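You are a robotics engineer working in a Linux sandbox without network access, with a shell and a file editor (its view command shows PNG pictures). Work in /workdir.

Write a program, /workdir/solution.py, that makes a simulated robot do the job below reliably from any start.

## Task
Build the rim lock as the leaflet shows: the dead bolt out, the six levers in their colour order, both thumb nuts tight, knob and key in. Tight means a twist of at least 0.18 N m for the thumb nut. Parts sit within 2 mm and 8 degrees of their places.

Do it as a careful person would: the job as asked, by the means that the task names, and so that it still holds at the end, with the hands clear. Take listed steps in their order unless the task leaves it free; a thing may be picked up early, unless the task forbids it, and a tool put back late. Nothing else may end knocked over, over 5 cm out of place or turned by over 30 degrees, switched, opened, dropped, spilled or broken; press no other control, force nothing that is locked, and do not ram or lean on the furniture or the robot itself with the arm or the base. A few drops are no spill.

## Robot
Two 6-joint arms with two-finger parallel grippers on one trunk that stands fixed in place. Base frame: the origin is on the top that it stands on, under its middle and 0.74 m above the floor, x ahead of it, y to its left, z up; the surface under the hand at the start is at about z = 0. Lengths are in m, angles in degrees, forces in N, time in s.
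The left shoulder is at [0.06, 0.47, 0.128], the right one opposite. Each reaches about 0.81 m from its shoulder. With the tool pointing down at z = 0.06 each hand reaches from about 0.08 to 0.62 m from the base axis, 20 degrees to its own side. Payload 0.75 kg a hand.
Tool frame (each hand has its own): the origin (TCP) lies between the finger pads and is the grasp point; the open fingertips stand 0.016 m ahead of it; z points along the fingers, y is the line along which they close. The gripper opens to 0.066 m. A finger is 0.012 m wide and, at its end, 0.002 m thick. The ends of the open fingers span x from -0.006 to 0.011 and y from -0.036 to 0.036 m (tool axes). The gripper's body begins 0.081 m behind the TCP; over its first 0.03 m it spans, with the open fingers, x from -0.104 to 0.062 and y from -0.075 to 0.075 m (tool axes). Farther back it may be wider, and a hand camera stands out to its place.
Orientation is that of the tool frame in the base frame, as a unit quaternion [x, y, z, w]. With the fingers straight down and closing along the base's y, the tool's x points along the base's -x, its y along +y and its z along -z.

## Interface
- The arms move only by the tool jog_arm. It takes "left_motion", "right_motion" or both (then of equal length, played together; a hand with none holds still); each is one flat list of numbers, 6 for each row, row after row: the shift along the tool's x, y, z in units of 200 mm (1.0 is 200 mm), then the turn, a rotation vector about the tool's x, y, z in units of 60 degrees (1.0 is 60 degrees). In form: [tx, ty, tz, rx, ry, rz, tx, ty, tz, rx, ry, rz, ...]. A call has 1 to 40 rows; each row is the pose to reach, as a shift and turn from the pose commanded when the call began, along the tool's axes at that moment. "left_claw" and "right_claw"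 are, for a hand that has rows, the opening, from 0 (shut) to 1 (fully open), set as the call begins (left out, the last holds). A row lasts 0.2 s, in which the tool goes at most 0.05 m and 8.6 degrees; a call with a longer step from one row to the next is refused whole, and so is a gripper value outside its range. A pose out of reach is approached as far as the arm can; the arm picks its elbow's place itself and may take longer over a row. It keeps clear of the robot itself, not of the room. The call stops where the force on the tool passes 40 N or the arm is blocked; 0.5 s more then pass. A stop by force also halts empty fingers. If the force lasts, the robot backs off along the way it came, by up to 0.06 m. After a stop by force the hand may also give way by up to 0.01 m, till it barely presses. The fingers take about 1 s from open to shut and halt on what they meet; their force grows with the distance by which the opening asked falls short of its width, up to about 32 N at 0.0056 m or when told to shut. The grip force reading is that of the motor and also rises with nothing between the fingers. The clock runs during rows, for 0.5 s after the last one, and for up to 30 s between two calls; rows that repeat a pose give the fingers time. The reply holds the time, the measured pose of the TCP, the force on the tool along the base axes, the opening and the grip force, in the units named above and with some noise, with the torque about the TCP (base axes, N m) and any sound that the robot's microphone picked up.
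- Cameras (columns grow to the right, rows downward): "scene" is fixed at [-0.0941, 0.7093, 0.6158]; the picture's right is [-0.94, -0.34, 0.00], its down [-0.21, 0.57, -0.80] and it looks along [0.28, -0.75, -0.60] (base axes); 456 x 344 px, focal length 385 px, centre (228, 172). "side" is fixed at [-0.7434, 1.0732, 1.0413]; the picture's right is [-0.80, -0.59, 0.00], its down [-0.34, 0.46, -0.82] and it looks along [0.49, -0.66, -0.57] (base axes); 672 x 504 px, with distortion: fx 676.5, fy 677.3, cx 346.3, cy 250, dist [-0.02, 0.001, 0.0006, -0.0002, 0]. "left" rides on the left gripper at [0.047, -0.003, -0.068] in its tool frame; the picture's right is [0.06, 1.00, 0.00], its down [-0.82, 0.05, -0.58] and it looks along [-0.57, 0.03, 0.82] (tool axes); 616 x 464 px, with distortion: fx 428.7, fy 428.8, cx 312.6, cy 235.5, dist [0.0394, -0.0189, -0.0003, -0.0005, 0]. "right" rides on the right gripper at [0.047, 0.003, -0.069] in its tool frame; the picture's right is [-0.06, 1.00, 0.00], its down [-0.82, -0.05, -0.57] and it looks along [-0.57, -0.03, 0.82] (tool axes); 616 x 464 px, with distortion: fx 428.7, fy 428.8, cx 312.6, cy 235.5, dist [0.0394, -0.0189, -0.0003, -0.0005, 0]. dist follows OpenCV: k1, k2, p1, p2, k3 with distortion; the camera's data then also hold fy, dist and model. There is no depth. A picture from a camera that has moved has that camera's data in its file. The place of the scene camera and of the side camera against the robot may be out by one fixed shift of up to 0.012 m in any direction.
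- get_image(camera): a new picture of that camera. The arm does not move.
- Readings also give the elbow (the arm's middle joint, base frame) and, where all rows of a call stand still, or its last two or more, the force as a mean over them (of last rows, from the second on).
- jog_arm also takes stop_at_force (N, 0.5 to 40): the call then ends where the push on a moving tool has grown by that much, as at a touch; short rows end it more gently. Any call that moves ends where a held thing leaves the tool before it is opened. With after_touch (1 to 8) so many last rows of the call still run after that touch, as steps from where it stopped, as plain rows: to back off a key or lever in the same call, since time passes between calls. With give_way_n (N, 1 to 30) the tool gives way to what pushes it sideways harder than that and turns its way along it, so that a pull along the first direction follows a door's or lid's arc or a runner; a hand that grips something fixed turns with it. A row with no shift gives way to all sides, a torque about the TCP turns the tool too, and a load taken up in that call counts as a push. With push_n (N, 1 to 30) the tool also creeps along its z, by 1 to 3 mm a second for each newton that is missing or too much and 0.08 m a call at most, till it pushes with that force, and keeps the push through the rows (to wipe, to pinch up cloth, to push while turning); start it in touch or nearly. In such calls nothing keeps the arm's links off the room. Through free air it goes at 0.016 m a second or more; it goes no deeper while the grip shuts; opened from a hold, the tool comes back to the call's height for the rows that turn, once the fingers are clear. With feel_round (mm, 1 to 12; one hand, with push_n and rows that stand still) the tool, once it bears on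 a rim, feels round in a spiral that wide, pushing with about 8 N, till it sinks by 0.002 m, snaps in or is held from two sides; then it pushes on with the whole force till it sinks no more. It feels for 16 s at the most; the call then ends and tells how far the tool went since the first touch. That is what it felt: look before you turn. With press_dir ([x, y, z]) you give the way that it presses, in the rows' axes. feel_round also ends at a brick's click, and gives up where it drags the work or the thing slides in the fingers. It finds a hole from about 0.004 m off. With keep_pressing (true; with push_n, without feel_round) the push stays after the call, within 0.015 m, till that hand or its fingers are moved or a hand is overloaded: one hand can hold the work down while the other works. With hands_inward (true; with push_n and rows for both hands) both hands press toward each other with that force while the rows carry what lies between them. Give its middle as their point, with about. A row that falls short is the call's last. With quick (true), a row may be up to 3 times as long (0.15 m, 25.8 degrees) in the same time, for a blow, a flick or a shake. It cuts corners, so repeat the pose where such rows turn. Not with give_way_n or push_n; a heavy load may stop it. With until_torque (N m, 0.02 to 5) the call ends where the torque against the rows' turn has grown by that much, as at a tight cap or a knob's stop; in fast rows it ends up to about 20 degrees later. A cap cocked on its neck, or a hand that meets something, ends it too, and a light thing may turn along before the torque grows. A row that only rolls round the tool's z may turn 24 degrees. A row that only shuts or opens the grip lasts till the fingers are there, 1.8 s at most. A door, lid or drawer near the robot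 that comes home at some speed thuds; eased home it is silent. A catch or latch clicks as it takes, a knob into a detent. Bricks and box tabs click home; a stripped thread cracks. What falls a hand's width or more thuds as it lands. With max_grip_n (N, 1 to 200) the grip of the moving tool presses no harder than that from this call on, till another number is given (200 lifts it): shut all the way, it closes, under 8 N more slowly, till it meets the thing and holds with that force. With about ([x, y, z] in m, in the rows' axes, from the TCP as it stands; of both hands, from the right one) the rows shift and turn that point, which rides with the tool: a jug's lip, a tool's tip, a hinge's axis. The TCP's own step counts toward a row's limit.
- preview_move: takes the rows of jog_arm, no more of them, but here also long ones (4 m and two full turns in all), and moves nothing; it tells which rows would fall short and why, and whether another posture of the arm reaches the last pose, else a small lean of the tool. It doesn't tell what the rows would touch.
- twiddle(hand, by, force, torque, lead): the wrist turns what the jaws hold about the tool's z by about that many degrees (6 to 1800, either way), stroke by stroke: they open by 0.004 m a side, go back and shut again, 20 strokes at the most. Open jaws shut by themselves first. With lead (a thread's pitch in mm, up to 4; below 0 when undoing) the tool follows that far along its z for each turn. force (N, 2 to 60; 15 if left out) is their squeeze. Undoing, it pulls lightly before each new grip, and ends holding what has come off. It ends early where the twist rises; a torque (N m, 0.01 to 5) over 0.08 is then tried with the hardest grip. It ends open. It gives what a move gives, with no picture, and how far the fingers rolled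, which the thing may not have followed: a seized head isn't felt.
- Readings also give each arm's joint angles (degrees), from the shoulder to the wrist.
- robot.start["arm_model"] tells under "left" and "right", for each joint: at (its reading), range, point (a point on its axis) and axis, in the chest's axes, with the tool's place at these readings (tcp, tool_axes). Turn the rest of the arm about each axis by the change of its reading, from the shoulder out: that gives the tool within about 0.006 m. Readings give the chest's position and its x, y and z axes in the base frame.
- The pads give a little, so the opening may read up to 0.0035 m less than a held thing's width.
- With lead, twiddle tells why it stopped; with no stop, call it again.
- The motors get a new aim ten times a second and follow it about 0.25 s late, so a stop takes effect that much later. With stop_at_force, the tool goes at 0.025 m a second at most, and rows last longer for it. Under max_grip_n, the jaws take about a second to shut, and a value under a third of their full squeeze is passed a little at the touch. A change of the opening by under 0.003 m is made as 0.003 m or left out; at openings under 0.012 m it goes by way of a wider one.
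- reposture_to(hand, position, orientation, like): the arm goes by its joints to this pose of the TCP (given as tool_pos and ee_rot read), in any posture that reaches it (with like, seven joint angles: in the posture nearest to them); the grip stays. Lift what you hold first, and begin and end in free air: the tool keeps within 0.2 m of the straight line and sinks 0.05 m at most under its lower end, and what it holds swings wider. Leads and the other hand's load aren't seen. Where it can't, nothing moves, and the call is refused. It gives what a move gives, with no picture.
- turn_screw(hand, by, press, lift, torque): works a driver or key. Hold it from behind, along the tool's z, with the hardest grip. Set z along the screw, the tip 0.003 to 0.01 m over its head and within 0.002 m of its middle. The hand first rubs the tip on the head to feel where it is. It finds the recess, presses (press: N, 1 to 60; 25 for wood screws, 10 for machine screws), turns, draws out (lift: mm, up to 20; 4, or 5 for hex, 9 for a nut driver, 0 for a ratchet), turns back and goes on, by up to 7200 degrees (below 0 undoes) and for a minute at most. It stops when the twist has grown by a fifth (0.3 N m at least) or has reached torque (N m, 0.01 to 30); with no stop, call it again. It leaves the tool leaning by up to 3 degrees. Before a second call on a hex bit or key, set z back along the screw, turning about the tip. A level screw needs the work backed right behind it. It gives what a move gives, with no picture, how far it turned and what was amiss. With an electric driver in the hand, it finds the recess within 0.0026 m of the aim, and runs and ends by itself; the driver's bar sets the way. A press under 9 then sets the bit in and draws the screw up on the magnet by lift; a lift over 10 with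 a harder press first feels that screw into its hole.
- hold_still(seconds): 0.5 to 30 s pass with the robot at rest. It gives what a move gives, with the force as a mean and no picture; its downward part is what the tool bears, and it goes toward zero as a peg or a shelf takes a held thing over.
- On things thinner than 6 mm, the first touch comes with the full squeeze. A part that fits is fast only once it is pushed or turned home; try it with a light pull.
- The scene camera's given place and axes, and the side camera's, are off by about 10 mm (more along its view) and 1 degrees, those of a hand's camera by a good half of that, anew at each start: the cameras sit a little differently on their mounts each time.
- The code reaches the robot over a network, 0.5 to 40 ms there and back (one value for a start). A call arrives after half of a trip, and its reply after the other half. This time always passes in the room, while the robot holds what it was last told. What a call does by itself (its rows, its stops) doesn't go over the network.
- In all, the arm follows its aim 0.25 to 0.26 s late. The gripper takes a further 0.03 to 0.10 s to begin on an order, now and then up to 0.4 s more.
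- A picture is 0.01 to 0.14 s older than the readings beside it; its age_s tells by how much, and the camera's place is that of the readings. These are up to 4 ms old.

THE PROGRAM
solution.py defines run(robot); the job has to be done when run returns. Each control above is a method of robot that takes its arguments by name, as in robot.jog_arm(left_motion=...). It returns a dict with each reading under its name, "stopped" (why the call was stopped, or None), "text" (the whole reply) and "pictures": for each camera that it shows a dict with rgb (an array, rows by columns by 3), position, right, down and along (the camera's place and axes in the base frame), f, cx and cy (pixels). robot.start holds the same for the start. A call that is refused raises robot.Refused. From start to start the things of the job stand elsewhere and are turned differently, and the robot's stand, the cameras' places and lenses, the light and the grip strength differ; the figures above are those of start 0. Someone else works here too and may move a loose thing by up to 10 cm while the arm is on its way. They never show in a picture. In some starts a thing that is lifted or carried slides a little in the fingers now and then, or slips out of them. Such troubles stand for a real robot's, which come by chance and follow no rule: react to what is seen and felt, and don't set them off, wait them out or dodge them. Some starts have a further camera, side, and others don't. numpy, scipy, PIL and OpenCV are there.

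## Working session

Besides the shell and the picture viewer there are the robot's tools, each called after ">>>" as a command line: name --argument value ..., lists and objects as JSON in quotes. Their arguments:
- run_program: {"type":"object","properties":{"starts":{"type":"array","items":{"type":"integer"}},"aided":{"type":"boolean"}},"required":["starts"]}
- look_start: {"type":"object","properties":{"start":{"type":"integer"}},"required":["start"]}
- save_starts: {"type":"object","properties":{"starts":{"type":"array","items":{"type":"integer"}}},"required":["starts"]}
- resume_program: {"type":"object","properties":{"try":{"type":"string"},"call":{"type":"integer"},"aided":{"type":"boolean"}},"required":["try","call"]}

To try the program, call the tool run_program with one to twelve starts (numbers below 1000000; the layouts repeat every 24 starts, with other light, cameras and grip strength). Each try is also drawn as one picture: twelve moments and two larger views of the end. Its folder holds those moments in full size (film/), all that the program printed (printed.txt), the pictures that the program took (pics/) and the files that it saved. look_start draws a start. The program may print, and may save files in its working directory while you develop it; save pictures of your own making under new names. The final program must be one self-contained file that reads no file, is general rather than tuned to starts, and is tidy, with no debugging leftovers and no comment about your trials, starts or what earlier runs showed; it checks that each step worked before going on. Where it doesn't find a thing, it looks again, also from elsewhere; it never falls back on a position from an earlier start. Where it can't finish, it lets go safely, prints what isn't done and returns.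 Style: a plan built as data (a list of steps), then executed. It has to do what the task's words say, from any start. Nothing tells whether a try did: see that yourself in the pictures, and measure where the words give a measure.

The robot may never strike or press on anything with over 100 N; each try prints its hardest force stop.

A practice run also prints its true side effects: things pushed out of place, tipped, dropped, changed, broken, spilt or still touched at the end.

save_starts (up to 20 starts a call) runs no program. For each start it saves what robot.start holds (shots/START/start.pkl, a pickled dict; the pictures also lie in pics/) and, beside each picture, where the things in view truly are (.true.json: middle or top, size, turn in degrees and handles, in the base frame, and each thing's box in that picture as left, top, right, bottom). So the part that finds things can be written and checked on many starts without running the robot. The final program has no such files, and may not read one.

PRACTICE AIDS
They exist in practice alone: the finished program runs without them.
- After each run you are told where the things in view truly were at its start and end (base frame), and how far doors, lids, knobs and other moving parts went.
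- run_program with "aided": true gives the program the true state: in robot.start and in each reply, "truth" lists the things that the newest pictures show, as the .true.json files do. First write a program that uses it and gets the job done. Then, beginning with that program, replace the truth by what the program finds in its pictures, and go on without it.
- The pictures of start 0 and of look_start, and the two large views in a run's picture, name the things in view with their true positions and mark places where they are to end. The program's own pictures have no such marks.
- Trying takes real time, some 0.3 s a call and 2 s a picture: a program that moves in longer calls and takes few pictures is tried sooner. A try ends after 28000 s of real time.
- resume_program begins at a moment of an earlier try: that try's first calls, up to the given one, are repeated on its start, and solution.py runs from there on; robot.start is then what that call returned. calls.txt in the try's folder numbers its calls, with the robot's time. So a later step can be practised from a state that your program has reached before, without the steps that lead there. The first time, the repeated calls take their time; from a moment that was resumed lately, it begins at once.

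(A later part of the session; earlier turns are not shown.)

View /workdir/tmp/a.png

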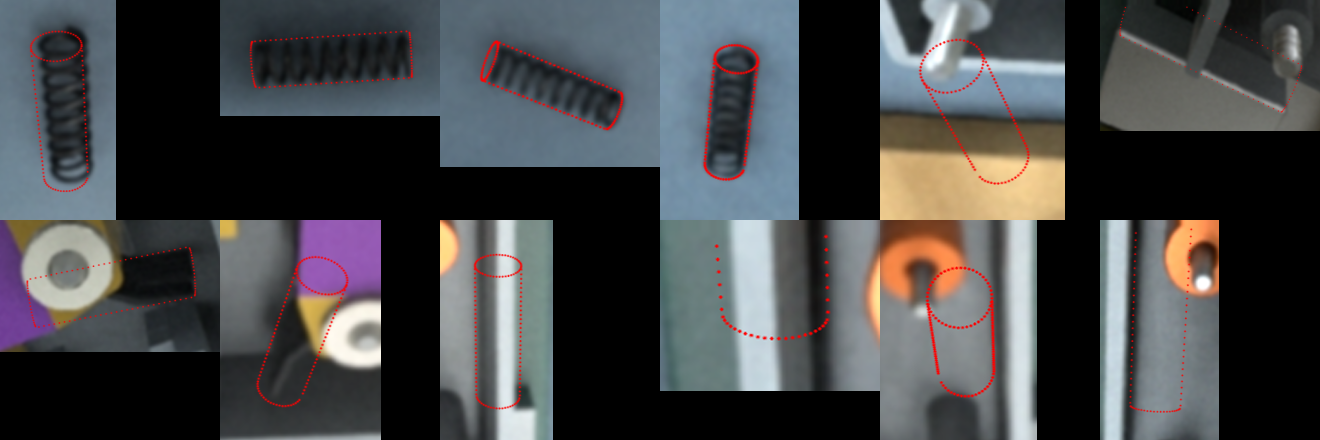

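```bash
cd /workdir && ls && wc -l src/* && cat src/70_bench.py
```

```text
dev
final.py
keep
mk.sh
pics
runs
shots
solution.py
src
src_022
src_025
src_026
src_028
src_029
src_036
src_040
src_043
start0
tmp
   103 src/00_head.py
   133 src/10_shape.py
   138 src/20_picture.py
    63 src/25_chart.py
    55 src/30_kin.py
   211 src/40_models.py
   221 src/50_arm.py
   120 src/52_view.py
    39 src/55_calib.py
   168 src/60_rig.py
   149 src/65_kinds.py
   371 src/70_bench.py
   151 src/75_planner.py
   216 src/80_fitter.py
   310 src/85_builder.py
    80 src/90_plan.py
    16 src/95_run.py
  2544 total
# ---------------------------------------------------------------- the bench

SURVEY = [((170, 20), 90, -12, 310), ((170, 0), 0, 5, 290), ((170, 0), 190, 0, 300), ((340, 130), 150, -10, 320),
          ((370, 380), 120, -20, 330), ((260, 330), 160, -20, 330), ((220, 230), 80, -15, 320),
          ((40, 150), 30, -20, 330), ((70, 290), -20, -22, 330)]  # left hand: aim, azimuth, pitch, distance
CASE_VIEWS = [(90, 10, 220), (150, 0, 230), (130, -25, 200), (60, -20, 190), (30, -10, 230), (-30, 0, 250)]
TABLE_GRID = [(x, y * (-1) ** k, 0) for k, x in enumerate((10, 150, 290, 420)) for y in range(-450, 451, 150)]
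HOMES = {"dead bolt": at(-35.1, -56, 8), "latch": at(-34.2, 0, 8), "key": at(-5.2, 62, 0),
         "packing washer": at(61.8, 62, 8), "latch spring": at(71, -56, 4.5)}
AT_HOME = spread(1.5, 1.5, 0.5, 0.4, 0.4, 2)
CASE_STOREYS = 12, 24, 37  # heights at which a stray part may lie in or on the case
Match = collections.namedtuple("Match", "kind place cov merit evidence witnesses")


def level(place, height):
    return at(*place[:2, 3], height) @ rz(heading(place))


def covers(thing, point):
    """Whether a point is over a level thing."""
    return np.all(np.abs(apply(inv(thing.place), point)[:2]) < thing.shape.hull[:, :2].max(axis=0))


class Bench:
    """Finds out where things are, and keeps the arms calibrated against those that are fixed."""

    def __init__(self, rig, names):
        self.rig, self.sightings, self.grey, self.duds = rig, [], {}, []
        table = kinds()
        self.parts = [Part(name, table[name]) for name in names]
        self.case, self.easel = Thing("case", jig_shape().add(case_shape())), Thing("leaflet", leaflet_shape())
        self.jig, self.case.seat = Thing("jig", jig_shape()), np.eye(4)
        self.boards = [Thing("parts board", parts_board_shape()), Thing("lever board", board_shape(218.7, 178.9)),
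                       Thing("cover block", board_shape(150, 110)), Thing("peg strip", strip_shape())]
        self.holders = [Thing("holders", shape) for shape in holder_shapes()]
        rig.things += [self.case, self.jig, self.easel, *self.boards, *self.parts, *self.holders]

    def named(self, name):
        return [thing for thing in (self.case, *self.parts) if thing.name.endswith(name)]

    def lock(self):
        """The case and what has been fitted to it."""
        return [thing for thing in self.rig.things if thing.seat is not None]

    def survey(self):
        rig = self.rig
        for arm in rig.arms:
            rig.find_camera(arm, View(rig.robot.start["pictures"][arm.side], arm))
            arm.take_aim()
        views = self.find_fixtures()
        rig.cruise = CRUISE + 25
        for arm in rig.arms[::-1]:
            side = np.sign(SHOULDER[arm.side][1])
            for azimuth, pitch, distance in CASE_VIEWS:
                view = rig.look(self.case.place[:3, 3] - [0, 0, 12], distance, [arm], [azimuth * side], [pitch])
                if view:
                    self.sight(view, self.case, self.case.shape, spread(3, 3, 3, 1, 1, 1))
                    views.append(view)
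        self.jig.place, self.case.shape = self.case.place, case_shape()
        for holder, board in zip(self.holders, self.boards):
            holder.place = board.place
        self.house(views)
        self.search([part for part in self.parts if part.place is None], views)
        rig.cruise = CRUISE

    def sweep_room(self, shift=(0, 0)):
        views = []
        for arm in self.rig.arms:
            side = np.sign(SHOULDER[arm.side][1])
            views += [self.rig.look((x + shift[0], y * side + shift[1], 0), distance, [arm], [azimuth * side], [pitch])
                      for (x, y), azimuth, pitch, distance in SURVEY]
        return [view for view in views if view]

    def find_fixtures(self):
        """Looks round, from other places if need be, for the case and the boards; returns the views."""
        for shift in ((0, 0), (35, -40), (-25, 40)):
            views = self.sweep_room(shift)
            for view in views:
                self.rig.find_camera(view.arm, view)
            try:
                self.find_case(views)
                self.find_boards(views)
                return views
            except Snag as snag:
                print(f"survey: {snag}")
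                self.sightings, self.grey = [], {}
                for thing in (self.case, *self.boards):
                    thing.place = None
                for arm in self.rig.arms:
                    arm.offsets = np.zeros(15)
        raise Lost("the case and the boards were not found")

    def take_in(self, view, thing, fit, weight=1.0):
        in_hand = view.arm.camera @ fit.place
        self.sightings.append((view.arm, view.q, thing, in_hand, weight * with_slack(fit.info, in_hand)))
        calibrate(self.rig.arms, list({sighting[2]: 0 for sighting in self.sightings}), self.sightings)

    def sight(self, view, thing, shape, cov, weight=1.0):
        blockers = view.blockers(self.rig.standing(thing, *self.parts))
        if view.shows(shape, thing.place, blockers) > 0.3:
            fit = view.locate(shape, thing.place, cov, blockers)
            if fit.score > 0.45:
                self.take_in(view, thing, fit, weight)

    def find_case(self, views):
        shape = self.case.shape
        for view in views:
            if view.arm in self.grey:
                self.sight(view, self.case, shape, spread(8, 8, 8, 3, 3, 3))
                continue
            middle = view.ground(view.centre - [0, 70], CASE_HEIGHT)
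            fit = view.hunt(shape, [at(*middle) @ spin for spin in spins(6)], 100, 2.5, spread(10, 10, 10, 4, 4, 4),
                            self.rig.standing(self.case))
            if fit.score > 0.45 and view.share(shape, fit) > 0.5:
                self.grey[view.arm] = view.tint(apply(view.camera @ fit.place @ at(0, 0, FLOOR),
                                                      np.c_[rectangle(-40, 40, -25, 25), np.zeros(4)]))
                if self.case.place is None:
                    self.case.place = level(view.camera @ fit.place, CASE_HEIGHT)
                self.take_in(view, self.case, fit)
        if len(self.grey) < 2:
            raise Snag("the case was not seen by both hands")

    def find_board(self, chart, views, board, homes):
        """Finds a board by its outline, and tells which way round it lies by the parts that it carries."""
        load, places = Shape(), []
        for part, home in homes:
            load.add(part.shape, home)
        laden = Shape().add(board.shape).add(load)
        for _, place in chart.sweep(board.shape, [at(*chart.centre) @ spin for spin in spins(3)], 400, keep=1):
            if len(places) < 4 and all(np.linalg.norm((place - other)[:2, 3]) > 15 for other in places):
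                places += [place, place @ rz(180)]

        def merit(place):
            near = [(view, view.blockers(self.rig.standing(*self.parts))) for view in views]
            fits = [view.fit(laden, inv(view.camera) @ place, spread(3, 3, 2, .5, .5, 2), blockers, 9)
                    for view, blockers in near if view.shows(board.shape, place, blockers) > 0.3]
            return sum(fit.score * fit.count for fit in fits) / (1 + sum(fit.count for fit in fits))
        place = max(places, key=merit)
        if merit(place) < 0.3:
            raise Snag(f"the {board.name} was not found")
        board.place = place
        for view in views:
            # a board's edges are blunt, and say less than the parts on it
            self.sight(view, board, board.shape, spread(3, 3, 1, .3, .3, 1.5), weight=0.01)
            if homes:
                self.sight(view, board, load, spread(3, 3, 2, .5, .5, 1.5), weight=0.5)

    def find_boards(self, views):
        """The boards, and the leaflet, which faces the case."""
        chart = Chart(views, (180, 0, BOARD_HEIGHT), 520, 3, self.rig.standing(), bold=3)
        for board, homes in self.homes(self.named("lever")):
            self.find_board(chart, views, board, homes)
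        behind = level(self.case.place @ at(0, 250, 0), 0)
        chart = Chart(views, behind[:3, 3], 400, 3, self.rig.standing(), bold=3)
        self.easel.place = chart.sweep(leaflet_shape(10), [behind @ rz(a) for a in np.arange(-30, 30, 1.5)], 160)[0][1]

    def homes(self, levers):
        return zip(self.boards, [[(self.named(name)[0], home) for name, home in HOMES.items()],
                                 list(zip(levers, LEVER_HOMES)), [(self.named("cover")[0], at(0, 0, 10))], []])

    def house(self, views):
        """Puts down the parts that have a home as lying there; each is looked at again before it is taken."""
        for board, homes in self.homes(self.by_colour(views, self.named("lever"))):
            for part, home in homes:
                part.place, part.cov, part.sure = board.place @ home, AT_HOME, True

    def tint(self, views, kind, place):
        """The colour of a part's patch against that of the case, in each view that shows it."""
        patch = apply(place, kind.patch)
        return [view.tint(patch) - self.grey[view.arm] for view in views
                if view.clear(apply(inv(view.camera), patch), view.blockers([])).mean() > 0.7]

    def by_colour(self, views, levers):
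        """The levers in the order of their homes."""
        tints = np.array([np.mean(self.tint(views, levers[0].kind, self.boards[1].place @ home) or [np.zeros(3)], axis=0)
                          for home in LEVER_HOMES])
        return min(itertools.permutations(levers),
                   key=lambda order: np.sum((tints - [lever.kind.tint for lever in order]) ** 2))

    def likeness(self, views, kind, place):
        """How well the colour at a place fits a kind, from 0 to 1."""
        misses = [(tint - kind.tint) / (0.15, 0.3, 0.9) for tint in self.tint(views, kind, place)]
        return max([1 / (1 + 0.1 * (miss @ miss) ** 2) for miss in misses], default=0.5)

    def support(self, point):
        """The height of the table or the board under a point."""
        return BOARD_HEIGHT * any(covers(board, point) for board in self.boards)

    def bed(self, part):
        """Lets a part that seems to float or to be sunk a little rest on what is under it, level if it nearly is."""
        place, middle = part.place, at(*part.kind.middle)
        hull = apply(place, part.shape.hull)
        floor = self.support(hull.mean(axis=0))
        floor = min(0, floor, 1.7 * floor, key=lambda height: abs(hull[:, 2].min() - height))
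        if abs(hull[:, 2].min() - floor) < 3.5:
            if min(lean(place), 180 - lean(place)) < min(7, 250 / part.kind.size):
                place = at(*(place @ middle)[:3, 3]) @ rz(heading(place)) @ rx(180 * (lean(place) > 90)) @ inv(middle)
                part.cov = carry(middle) @ spread(1, 1, 0.5, 0.3, 0.3, 2) @ carry(middle).T
            place = raised(place, floor - apply(place, part.shape.hull)[:, 2].min())
        if part.kind.round:
            spin = rz(np.degrees(np.arctan2(place[2, 1], place[2, 0])))
            place, part.cov = place @ spin, carry(inv(spin)) @ part.cov @ carry(inv(spin)).T
        part.place = place

    def guesses(self, view, pixel, kind, rest, known):
        """The best fits of a kind that lies in a given way at a spot in a view, for each height that it may lie at."""
        turns = [turned @ at(*-kind.middle) for turned in rest.turns(kind.size)]
        heights = [-apply(turned, kind.shape.hull)[:, 2].min() for turned in turns]
        floors = [1.2 * self.support(view.ground(pixel, heights[0] + BOARD_HEIGHT))]
        floors += [z for z in CASE_STOREYS if covers(self.jig, view.ground(pixel, heights[0] + z))]
        for floor in floors:
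            places = [at(*view.ground(pixel, floor + height)) @ turned for turned, height in zip(turns, heights)]
            distance = np.linalg.norm(apply(places[0], kind.middle) - view.camera[:3, 3])
            yield view.hunt(kind.shape, places, 6 + 0.45 * kind.size, max(1.3 * distance / view.focal[0], kind.size / 70),
                            spread(3, 3, 3, 6, 6, 6), known, tries=2)

    def afloat(self, kind, place, known):
        """How far a part at this place would be from resting on anything, or inside the robot's stand."""
        hull = apply(place, kind.shape.hull)
        low = hull[hull[:, 2].argmin()]
        gaps = [abs(low[2] - height) for height in (0, self.support(low), self.support(hull.mean(axis=0)))]
        if low[2] > self.support(low) + 3:
            gaps += [max(0, thing.shape.gap(kind.shape, inv(thing.place) @ place)) for thing in known]
        return max(min(gaps), -known[0].shape.gap(kind.shape, place) - 2)

    def confirm(self, views, kind, place, rest, known):
        """The best match for a guess or for a turn that looks much like it."""
        return max((self.refine(views, kind, place @ spin, rest, known) for spin in (np.eye(4), *kind.lookalikes)),
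                   key=lambda match: match.merit)

    def refine(self, views, kind, place, rest, known):
        """Refines a guess in all views that show it."""
        axes = carry(at(*kind.middle)) @ carry(pose(inv(place), (0, 0, 0)))
        cov = axes @ spread(5, 5, 5, *[10 if rest.leaning else 3] * 2, 10) @ axes.T
        sights = [(view, view.blockers(known)) for view in views]
        sights = [(view, blockers) for view, blockers in sights if view.shows(kind.shape, place, blockers) > 0.5]
        for _ in range(2):
            rows, cov = [(0.2, 0.3, 0)], cov + spread(1, 1, 1, 1, 1, 3)
            for view, blockers in sights:
                *belief, fit = view.observe(kind.shape, place, cov + spread(.4, .4, .4, .2, .2, .2), blockers)
                nearness = (330 / np.linalg.norm(fit.place[:3, 3])) ** 3
                telling = fit.distinct * min(1, 2 * view.share(kind.shape, fit))
                rows.append((nearness, fit.score * telling, fit.evidence * telling))
                if fit.score > 0.35:
                    place, cov = belief
        weights, scores, evidence = np.array(rows).T
        likely = self.likeness(views, kind, place) / (1 + (self.afloat(kind, place, known) / (12 if rest.leaning else 8)) ** 2)
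        witnesses = np.sum(scores[1:] > 0.9 * kind.plain)
        merit = likely * (weights @ scores) / weights.sum() * (1 if witnesses > 1 else 0.85)
        return Match(kind, place, cov, merit, likely * (weights @ evidence) * (0.8 if rest.leaning else 1), witnesses)

    def identify(self, views, view, pixel, kind, known):
        """The best match for a kind at a spot in one of the views, or None; it leans only if nothing else fits well."""
        found = []
        for leans in (False, True):
            for rest in (rest for rest in kind.rests if rest.leaning == leans):
                for fit in self.guesses(view, pixel, kind, rest, known):
                    likeness = self.likeness([view], kind, view.camera @ fit.place) * fit.distinct
                    found.append((fit.evidence * likeness, fit.score * likeness, view.camera @ fit.place, rest))
            if not 0.15 < max(merit for _, merit, _, _ in found) < 0.75:
                break
        found = sorted([guess for guess in found if guess[1] > 0.2], key=lambda guess: -guess[0])
        views = sorted(views, key=lambda other: other is not view)
        matches = [self.confirm(views, kind, place, rest, known)
                   for evidence, _, place, rest in found[:6] if evidence > 0.6 * found[0][0]]
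        return max(matches, key=lambda match: match.evidence, default=None)

    def search(self, parts, views, hint=None):
        """Finds these parts among the spots that nothing known explains; those that are not found lose their places."""
        known = self.rig.standing(*parts)
        matches = [self.confirm(views, part.kind, part.place, Rest(), known) for part in parts if part.place is not None]
        supports = self.boards + self.holders + ([] if hint is None else [self.jig] + self.lock())
        spots = [(*spot, view) for view in views for spot in view.spots(known, supports)]
        if hint is not None:
            spots = [(strength / (60 + away), pixel, view) for strength, pixel, view in spots
                     if (away := np.linalg.norm(view.ground(pixel, hint[2]) - hint)) < 180]
            spots += [(np.inf, view.project(apply(inv(view.camera), hint)), view) for view in views]
        goes = 24 if hint is None else 12
        for strength, pixel, view in sorted(spots, key=lambda spot: -spot[0]):
            lead = 0.1 if strength < np.inf else 0.25
            sure = [part for part, match in self.assign(parts, matches).items() if match.merit > part.kind.plain + lead]
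            if goes and view.clear(apply(inv(view.camera), view.ground(pixel[None])), view.blockers(sure, 8)[1:])[0]:
                kinds_left, goes = {part.kind: 0 for part in parts if part not in sure}, goes - 1
                matches += filter(None, [self.identify(views, view, pixel, kind, known + sure) for kind in kinds_left])
        return self.assign(parts, matches)

    def assign(self, parts, matches):
        """Gives the parts the best matches that overlap neither each other nor a part of the same kind."""
        placed = {}
        for part in parts:
            part.place = None
        for match in sorted(matches, key=lambda match: -match.merit):
            wanted = [part for part in parts if part.kind is match.kind and part.place is None]
            rivals = [part for part in self.parts if part in placed or part.kind is match.kind and part.place is not None]
            free = all(part.shape.gap(match.kind.shape, inv(part.place) @ match.place) > -3 for part in rivals)
            point = apply(match.place, match.kind.middle)
            dud = any(kind is match.kind and np.linalg.norm(point - spot) < 12 for kind, spot in self.duds)
            near = np.all(np.abs(point[:2] - (150, 0)) < (400, 540))
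            if match.merit > 0.12 + match.kind.plain / 3 and wanted and free and near and not dud:
                wanted[0].place, wanted[0].cov, placed[wanted[0]] = match.place, match.cov, match
        return placed

    def follow_boards(self, view):
        """Moves a board that shows pushed aside, with what is at home on it."""
        for board, holder in itertools.zip_longest(self.boards, self.holders):
            riders = [holder] * bool(holder) + [part for part in self.parts if part.sure and covers(board, part.place[:3, 3])]
            shape, blockers = Shape().add(board.shape), view.blockers(self.rig.standing(board, *riders))
            for rider in riders:
                shape.add(rider.shape, inv(board.place) @ rider.place)
            if view.shows(shape, board.place, blockers) > 0.25:
                near, far = (view.locate(shape, board.place, spread(s, s, 1, .3, .3, s / 2), blockers) for s in (1, 10))
                if far.score * far.distinct > max(0.5, near.score + 0.15):
                    shift = level(view.camera @ far.place, BOARD_HEIGHT) @ inv(board.place)
                    note("moved", board.name, near.score, far.score, to_step(inv(board.place) @ shift @ board.place))
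                    for thing in (board, *riders):
                        thing.place = shift @ thing.place

    def look_for(self, part, point, distance, views):
        """Adds a view of a point from another side, in which all that is known but the part is discounted."""
        view = self.rig.look(point, distance, unlike=views)
        if view:
            self.follow_boards(view)
            view.discount(self.rig.standing(part))
            views.append(view)

    def inspect(self, part):
        """Looks at a part from close by and from several sides; tells whether it is there.

        It has to show the more plainly, the more often the fingers have failed there.
        """
        point, views = apply(part.place, part.kind.middle), []
        for witnesses in (2, 2, 2, 2, 1):
            self.look_for(part, point, 130 + part.kind.size, views)
            match = len(views) > 1 and self.search([part], views, point).get(part)
            note("inspect", part.name, len(views), match and match.merit, match and to_step(part.place), match and match.witnesses)
            if match:
                aimed, point = point, apply(part.place, part.kind.middle)
                failures = sum(np.linalg.norm(hand[:3, 3] - point) < 30 + part.kind.size / 2 for _, hand in part.tried)
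                plain = match.merit > part.kind.plain + 0.04 * min(failures, 4)
                if plain and match.witnesses >= witnesses and np.linalg.norm(point - aimed) < 50:
                    self.bed(part)
                    return True
        part.place = None
        return False

    def ever_wider(self, part, hints):
        """Views of the likely points, then of the room, then of all the table; each lot with its point."""
        for hint in hints:
            views = []
            for _ in range(3):
                self.look_for(part, hint, 250, views)
            yield views, hint
        yield self.sweep_room((20, 20)), None
        yield list(filter(None, [self.rig.look(point, 250) for point in TABLE_GRID])), None

    def find(self, part):
        """Finds a part where it was last seen, else round about there, else on the case, else anywhere."""
        hints, self.duds = [] if part.place is None else [apply(part.place, part.kind.middle)], []
        if hints and self.inspect(part):
            return
        for views, hint in self.ever_wider(part, hints + [self.case.place[:3, 3] - (0, 0, 10)]):
            for _ in range(3):
                self.search([other for other in self.parts if other.place is None], views, hint)
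                if part.place is None:
                    break
                point = apply(part.place, part.kind.middle)
                if self.inspect(part):
                    return
                self.duds.append((part.kind, point))
        tried, part.tried = part.tried, []
        raise (Snag if tried else Lost)(f"the {part.name} was not found")
```

```bash
cd /workdir && cat src/65_kinds.py src/75_planner.py
```

```text
# ---------------------------------------------------------------- the kinds of parts

class Grip:
    """Where the hand is in a part's axes, how wide the part is there, how little that is liked,
    and how far the part may lean when it is let go and yet come to stand (below zero: it is to be laid down)."""

    def __init__(self, place, width, cost=0.0, topple=8, edgewise=False):
        self.place, self.width, self.cost, self.topple = place, width, cost, topple
        self.edgewise = edgewise  # held by its faces, the part cannot swing, but hardly shows against the lock
        self.slant = 180 - lean(place)
        self.pitch = np.degrees(np.arctan2(-place[2, 0], -place[2, 2]))  # of the part's foot toward the camera


def grips(point, width, depth, turns, pad=PAD_MIDDLE, **how):
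    """Grips on a point of a part that lies this far behind the fingertips, turned so from straight down."""
    return [Grip(at(*point) @ turned @ rx(180) @ at(-pad, 0, depth - FINGER_TIP), width, **how) for turned in turns]


def spins(step):
    return [rz(angle) for angle in range(0, 360, step)]


def pitched(pitches, step=360):
    return [spin @ ry(pitch) for spin in spins(step) for pitch in pitches]


def slanted(*angles):
    """The hand leans toward the part's x, with its camera on either side."""
    return [ry(angle) @ spin for angle in angles for spin in spins(180)]


def bar_grips(x, z, width, depth, end):
    """Grips on a bar 17.5 high: from above, and to right it from its back or from a side."""
    found = grips((x, 0, z), width, depth, slanted(0)) + grips((x, 0, 6), width, 2, slanted(180), cost=3)
    found += grips((x, 0, z), width, depth, slanted(-15, 15), cost=5)
    found += grips((end, 0, 8.75), width, 3, slanted(*OVERTURNED), cost=3, topple=68)
    for side in (1, -1):
        found += grips((x + 3, -6 * side, 8.75), 17.5, 3, [rx(90 * side) @ spin for spin in spins(180)], cost=3, topple=46)
    return found


def lever_grips():
    found = grips((49, 0, 1.25), 24, 2.5, slanted(0, 180)) + grips((14, 0, 1.25), 24, 2.5, slanted(0, 180), cost=1)
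    for x, side in ((46, 1), (18, -1)):
        found += grips((x + 3 * side, 0, 1.25), 24, 2, slanted(-15, 15), cost=6)
        found += grips((x, 0, 1.25), 24, -1.5, slanted(*np.multiply(side, OVERTURNED)), cost=3, topple=72)
    return found


def end_grips(middle, length, turns, depth=2.5):
    """Grips on the ends of a round part that lies on its side, which serve only to move it."""
    return grips((0, 0, middle), length, depth, [turned @ rx(90) @ spin for turned in turns for spin in spins(180)],
                 cost=3, topple=0)


class Rest:
    """A way for a part to lie, at any heading: by itself, or leaning on something."""

    def __init__(self, tilt=0, rolls=(0,), period=360, leaning=False):
        self.poses, self.period, self.leaning = [rx(tilt) @ rz(roll) for roll in rolls], period, leaning

    def turns(self, size):
        return [rz(yaw) @ tilted for tilted in self.poses for yaw in np.arange(0, self.period, min(15, 450 / size))]


def leaning(tilts, rolls=(0,)):
    return [Rest(tilt, rolls, leaning=True) for tilt in tilts]


class Kind:
    """A shape with its grips, the ways it may lie, the turns that leave it as it is, and a patch of its colour."""

    def __init__(self, shape, grips, tint, rests, twins=(np.eye(4),), patch=None, plain=0.45, blind=(), lookalikes=(),
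                 stacked=False):
        self.shape, self.tint, self.twins, self.rests = shape, np.array(tint), twins, rests
        self.blind = blind  # turns that hardly show from above
        self.lookalikes = lookalikes  # turns that leave most of its edges where they are
        self.stacked = stacked  # whether only its colour tells it from what it is laid on
        self.plain = plain  # how well it matches a picture at the least
        self.grips = [grip for grip in grips if shape.gap(hand_bulk(grip.width + 2), grip.place) > 0]
        self.patch = shape.corners[0] if patch is None else patch
        self.size = np.linalg.norm(np.ptp(shape.hull, axis=0))
        self.middle = (shape.hull.min(axis=0) + shape.hull.max(axis=0)) / 2
        self.round = len(twins) >= 24


class Part(Thing):
    def __init__(self, name, kind):
        super().__init__(name, kind.shape)
        self.kind, self.cov, self.grip = kind, None, None
        self.sure = False  # whether it is still thought to lie at its place
        self.tried = []  # the arms and the poses of the hand with which it could not be taken
        self.step = self.base = None  # the step that fits it, and the thing that it is fitted to

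    def seats(self):
        return [(0, self.base.place @ self.step.seat @ twin) for twin in self.kind.twins]


LEVER_TINTS = {"red": (0.95, -0.1, -0.35), "white": (0.05, -0.05, 0.55), "blue": (-0.35, 0.55, 0),
               "black": (0.05, 0, -0.5), "green": (-0.75, -0.5, 0.15), "purple": (0.45, 0.55, -0.15)}
ANY_PITCH, OVERTURNED, ANY_SIDE = range(-180, 180, 10), (125, 130, 135, 140), (0, 90, 180, 270)


def kinds():
    def flips(height):
        return spins(15) + [spin @ at(0, 0, height) @ rx(180) for spin in spins(15)]

    lever, patch = (lever_shape(), lever_grips()), np.c_[rectangle(10, 19, -8, 8), np.full(4, LEVER_THICKNESS)]
    flat = [Rest(), Rest(180)] + leaning((20, 160), ANY_SIDE)
    bar = flat + [Rest(90, (0, 180))]
    hub = [grip for spin in spins(15) for grip in grips((*FOLLOWER_HOLE, 9), 28, 3.5, [spin], cost=3 * abs(spin[0, 1]))]
    coil = [grip for x, pitch in itertools.product((0, -9, 9), (0, -12, 12, -30, 30, -50, 50))
            for grip in grips((x, 0, 0), 9, 2, [ry(pitch)], cost=abs(x) / 2 + abs(pitch) / 5, topple=20)]
    return {
        **{colour + " lever": Kind(*lever, tint, flat, patch=patch, stacked=True) for colour, tint in LEVER_TINTS.items()},
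        "dead bolt": Kind(dead_bolt_shape(), bar_grips(29, 14.5, 21.4, 3, 50), (0, 0, 0), bar),
        "key bush": Kind(ring_shape(6.96, 2.3, 0, 8.5),
                         grips((0, 0, 5), 13.9, 2.5, pitched(ANY_PITCH), topple=30) + end_grips(4.25, 8.5, spins(360))
                         + grips((0, 0, 8.5), 13.9, 2.5, pitched((-80, -65, 65, 80)), cost=3, topple=30),
                         (0.7, -0.6, -0.3), [Rest(period=1), Rest(90, period=180)] + leaning([50]), flips(8.5)),
        "packing washer": Kind(ring_shape(8, 3.34, 0, 2.5),
                               grips((0, 0, 1.25), 16, 2, pitched([0])) + end_grips(1.25, 2.5, spins(360), -2)
                               + grips((0, 0, 1.25), 16, 2, pitched((-50, -30, -12, 12, 30, 50)), cost=6, topple=40), (0, 0, 0),
                               [Rest(period=1)] + leaning([30]), flips(2.5), stacked=True),
        "latch": Kind(latch_shape(), bar_grips(15, 16, 26, 2.2, 18) + grips((-41.8, 0, 14), 26, 3, slanted(0), cost=14)
                      + [grip for z in (11, 16) for grip in grips((-41.8, 0, z), 5.8, 2, [rz(90), rz(-90)], cost=z)],
                      (0.35, -1.15, -0.5), bar),
        "latch spring": Kind(spring_shape(), coil, (0.02, -0.05, -1), [Rest(period=180)] + leaning((25, 45), [90]),
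                             [spin @ rx(roll) for spin in spins(180) for roll in (0, -12, 12)], plain=0.3),
        "follower": Kind(follower_shape(),
                         grips((0, 0, 18), 16.5, 3, pitched(ANY_PITCH, 15)) + end_grips(9.7, 24.2, spins(15))
                         + grips((0, 0, 16), 16.5, 3, slanted(70, 80, 90, 100), topple=40), (-0.05, 0.05, 0),
                         [Rest(), Rest(180), Rest(90, [4]), Rest(90, [176]), Rest(120, [90])]
                         + leaning([90], (45, 90, 135)) + leaning([60], (0, 90, 180)), plain=0.36, lookalikes=spins(90)[1:]),
        "cover": Kind(cover_shape(), hub, (0, 0, 0), [Rest()] + leaning([15], ANY_SIDE)),
        "thumb nut": Kind(nut_shape(), grips((0, 0, 8), 24.9, 3, pitched(ANY_PITCH), pad=0, topple=35), (0.2, -1, 0),
                          [Rest(period=1), Rest(180, period=1), Rest(90)] + leaning((30, 60, 120, 150)), spins(15)),
        "key": Kind(key_shape(), grips((0, 0, 48), 4.1, 5, [rz(-90), rz(-90) @ ry(15)], edgewise=True)
                    + grips((0, 0, 48), 4.1, 5, [rz(90), rz(90) @ ry(15)], cost=1, edgewise=True)
                    + grips((0, 0, 45.5), 27.8, -0.7, slanted(-55, -50, -45, 45, 50, 55), cost=1, topple=-1)
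                    + grips((0, 0, 49.5), 27.8, 1.7, slanted(-90, 90), cost=3, topple=-1)
                    + [grip for z in (16, 30) for grip in grips((0, 0, z), 6.8, 2.3, slanted(-90, 90), cost=4, topple=-1)],
                    (0, 0, 0), [Rest(), Rest(90, (90, -90))] + leaning((70, 90, 110), range(0, 360, 45)), plain=0.4),
        "knob": Kind(knob_shape(), grips((0, 0, 58), 39.8, 4, pitched([*range(-36, 60, 12), -130, -80, 80, 130], 15), topple=-1),
                     (0, 0, -1), [Rest(period=90), Rest(73, (0, 45)), Rest(180, period=90)] + leaning((60, 85)), spins(90),
                     blind=[rz(angle) for angle in (-30, -15, 15, 30, 45)]),
    }




# ---------------------------------------------------------------- choosing grips

HOVER = 35  # from so far back the hand looks at what it is about to take
SKIMS = (0, 0), (1, 1.5), (2, 3)  # how far the fingers may stay short of a grip, and at what cost
Reach = collections.namedtuple("Reach", "cost place opening short")  # the part, turned to suit the grip; the hand stays short
Move = collections.namedtuple("Move", "cost arm grip take leave")


def posture_cost(arm, hand, daring=0):
    """How awkward a pose of the hand is; None if the arm cannot work there."""
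    tilt = 180 - lean(hand)
    q = arm.joints_for(hand) if tilt < 72 else None
    room = arm.room_at(q)
    if room < 4 - daring or joint_room(arm.joints_for(raised(hand, 45))) < 2:
        return None
    if arm.room_at(arm.joints_for(raised(hand @ at(0, 0, -HOVER), 20))) < 2:
        return None
    return (tilt / 30) ** 2 + max(0, 1 - room / 20) ** 2 * 4 + (max(0, 70 - q[2]) / 30) ** 2 + abs(q[5]) / 400


def ways_down(grip, before):
    """The ways in which a grip can put down a part that leant so before, best first, as (cost, its lean when let go,
    its lean at rest): so that it comes to stand, so that it lies a quarter turn nearer to that, or as it lay."""
    ways = [(angle / 12, angle, 0) for angle in range(0, grip.topple + 1, 4) if angle < grip.slant + 2]
    ways += [(25, 88, 88)] * int(before > 115 or grip.topple < 0) + [(40, before, before)]
    return sorted((cost + ((grip.slant - angle) / 30) ** 2, angle, end) for cost, angle, end in ways
                  if abs(grip.slant - angle) < 70)


class Planner:
    """Chooses the arm and the grip with which a part can be both taken where it is and left somewhere else.

    daring: by how many millimetres the hand may have less room than usual when it takes the part.
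    """

    def __init__(self, rig, bench, part, daring=0):
        self.rig, self.bench, self.part, self.daring = rig, bench, part, daring
        self.rooms = {arm: rig.room(arm, part) for arm in rig.arms}

    def ranked(self, arm, grip, places):
        def failures(hand):
            return sum(other is arm and np.all(apart(tried, hand) < (12, 35)) for other, tried in self.part.tried)

        costs = [(posture_cost(arm, place @ grip.place, self.daring), extra, place) for extra, place in places]
        return sorted([(cost + extra + 6 * failures(place @ grip.place), place) for cost, extra, place in costs
                       if cost is not None], key=lambda option: option[0])

    def best(self, arm, grip, ranked, margins, shorts, least_gap=0.5):
        """The cheapest of the ranked places at which the hand has room, opened by a margin and short by a height."""
        room, best = self.rooms[arm], None
        for cost, place in ranked:
            for (k, margin), (short, extra) in itertools.product(enumerate(margins), shorts):
                opening, hand = min(FULL_OPENING, grip.width + 2 * margin), raised(place, short) @ grip.place
                least = cost + 0.4 * k + extra
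                if best and least >= best.cost:
                    continue
                gap = room.gap(hand_bulk(opening), hand)
                if gap + margins[0] + shorts[-1][0] < least_gap:
                    break
                total = least + 0.5 * max(0, 3 - gap)
                if gap > least_gap and (not best or total < best.cost):
                    ways = raised(hand, 15), raised(hand, 40), hand @ at(0, 0, -HOVER)
                    shuts = room.gap(hand_bulk(grip.width + 1), hand) > least_gap - 1
                    if shuts and all(room.gap(hand_bulk(opening), way) > least_gap for way in ways):
                        best = Reach(total, place, opening, short)
        return best

    def leave(self, arm, grip, targets, most_drop):
        """The best way to leave the part at a target; for one that is in the hand, less room will do."""
        drops = [(drop, drop / 4) for drop in (0, 1.5, 3, 5, 7, 9.5, 11, 12.5) if drop <= most_drop]
        margins, least_gap = ((3, 2, 1.2), 0) if arm.held else ((3, 2), 0.5)
        return self.best(arm, grip, self.ranked(arm, grip, targets), margins, drops, least_gap)

    def plan(self, source, grips, targets, most_drop):
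        """The best Move, or None; targets gives (cost, place) for all places where a grip may leave the part."""
        angles, options, best = (0, 5, 10) if self.daring and self.part.kind.round else (0,), [], None
        sources = [(0, source @ twin @ rz(angle)) for twin in self.part.kind.twins for angle in angles]
        for arm, grip in itertools.product(self.rig.arms, grips):
            takes = self.ranked(arm, grip, sources)
            places = takes and targets(grip)
            if places:
                options.append((grip.cost + takes[0][0] + min(cost for cost, _ in places), arm, grip, takes, places))
        for least, arm, grip, takes, places in sorted(options, key=lambda option: option[0]):
            if best and least >= best.cost:
                break
            take = self.best(arm, grip, takes, (7, 4.5, 2.5, 1.5)[:3 + (self.daring > 0)], SKIMS, 0.5 - self.daring)
            leave = take and self.leave(arm, grip, places, most_drop)
            if leave and (not best or grip.cost + take.cost + leave.cost < best.cost):
                best = Move(grip.cost + take.cost + leave.cost, arm, grip, take, leave)
        return best

    def direct(self, source):
        """The best Move that takes the part from a place straight to its seat."""
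        part = self.part
        return self.plan(source, list(filter(part.step.allows, part.kind.grips)), lambda grip: part.seats(), part.step.drop)

    def roundabout(self):
        """The best Move that takes the part to a free spot."""
        return self.plan(self.part.place, self.part.kind.grips, self.resting_places, 5)

    def free_spots(self):
        """Points on the table between the boards that are far from everything, as (cost, point)."""
        fixed, reach = [self.bench.jig, *self.bench.boards], self.part.kind.size / 2
        table = ConvexHull(np.vstack([apply(thing.place, thing.shape.hull)[:, :2] for thing in fixed])).equations
        post, spots = Shape().rod(0, 0, 0.5, 1, 40), []
        for x, y in itertools.product(range(100, 401, 15), range(-330, 331, 15)):
            if (table @ (x, y, 1)).max() < -10:
                gap = min(thing.shape.gap(post, inv(thing.place) @ at(x, y, 0)) for thing in self.rig.standing(self.part)[1:])
                spots.append((max(0, 50 - gap + reach) / 15 + np.hypot(x - 260, y) / 300, gap, (x, y)))
        chosen = []
        for cost, gap, point in sorted(spots):
            if gap > 0.7 * reach + 8 and all(np.hypot(*np.subtract(point, p)) > 50 for _, p in chosen):
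                chosen.append((cost, point))
        return chosen[:8]

    def resting_places(self, grip):
        """Where a grip can let the part go on the table, as (cost, place)."""
        kind, back = self.part.kind, -grip.place[:3, 2]

        def tipped(angle):
            return ry(-angle) @ rz(-np.degrees(np.arctan2(back[1], back[0]))) @ at(*-kind.middle)

        places = []
        for cost, angle, end in ways_down(grip, lean(self.part.place))[:4]:
            low = kind.shape.hull[apply(tipped(angle), kind.shape.hull)[:, 2].argmin()]
            pivoted = at(*(apply(tipped(end), low) * (1, 1, 0) - apply(tipped(angle), low))) @ tipped(angle)
            places += [(cost + extra, at(*point, 0) @ spin @ pivoted) for extra, point in self.free_spots for spin in spins(45)]
        return places

    def handy(self, place):
        """Whether the part, lying so, can be fitted, or taken with a grip that brings it nearer to standing."""
        sources = [(0, place @ twin) for twin in self.part.kind.twins]
        grips = [grip for grip in self.part.kind.grips if any(end < lean(place) - 20 for *_, end in ways_down(grip, lean(place)))]
        return self.direct(place) or any(self.best(arm, grip, self.ranked(arm, grip, sources), [4.5], SKIMS)
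                                         for arm in self.rig.arms for grip in grips)

    def put_aside(self, arm, grip):
        """How to leave the part on the table so that it stands, or else so that the next grip gets further."""
        places, tried = self.resting_places(grip), []
        while len(tried) < 25 and (leave := self.leave(arm, grip, places, 7)):
            spot = at(*leave.place[:3, 3])
            if lean(leave.place) < grip.topple + 1 or all(self.handy(spot @ rz(a) @ inv(spot) @ leave.place) for a in (-12, 12)):
                return leave
            places = [(cost, place) for cost, place in places if place is not leave.place]
            tried.append(leave)
        return tried[0] if tried else None
```

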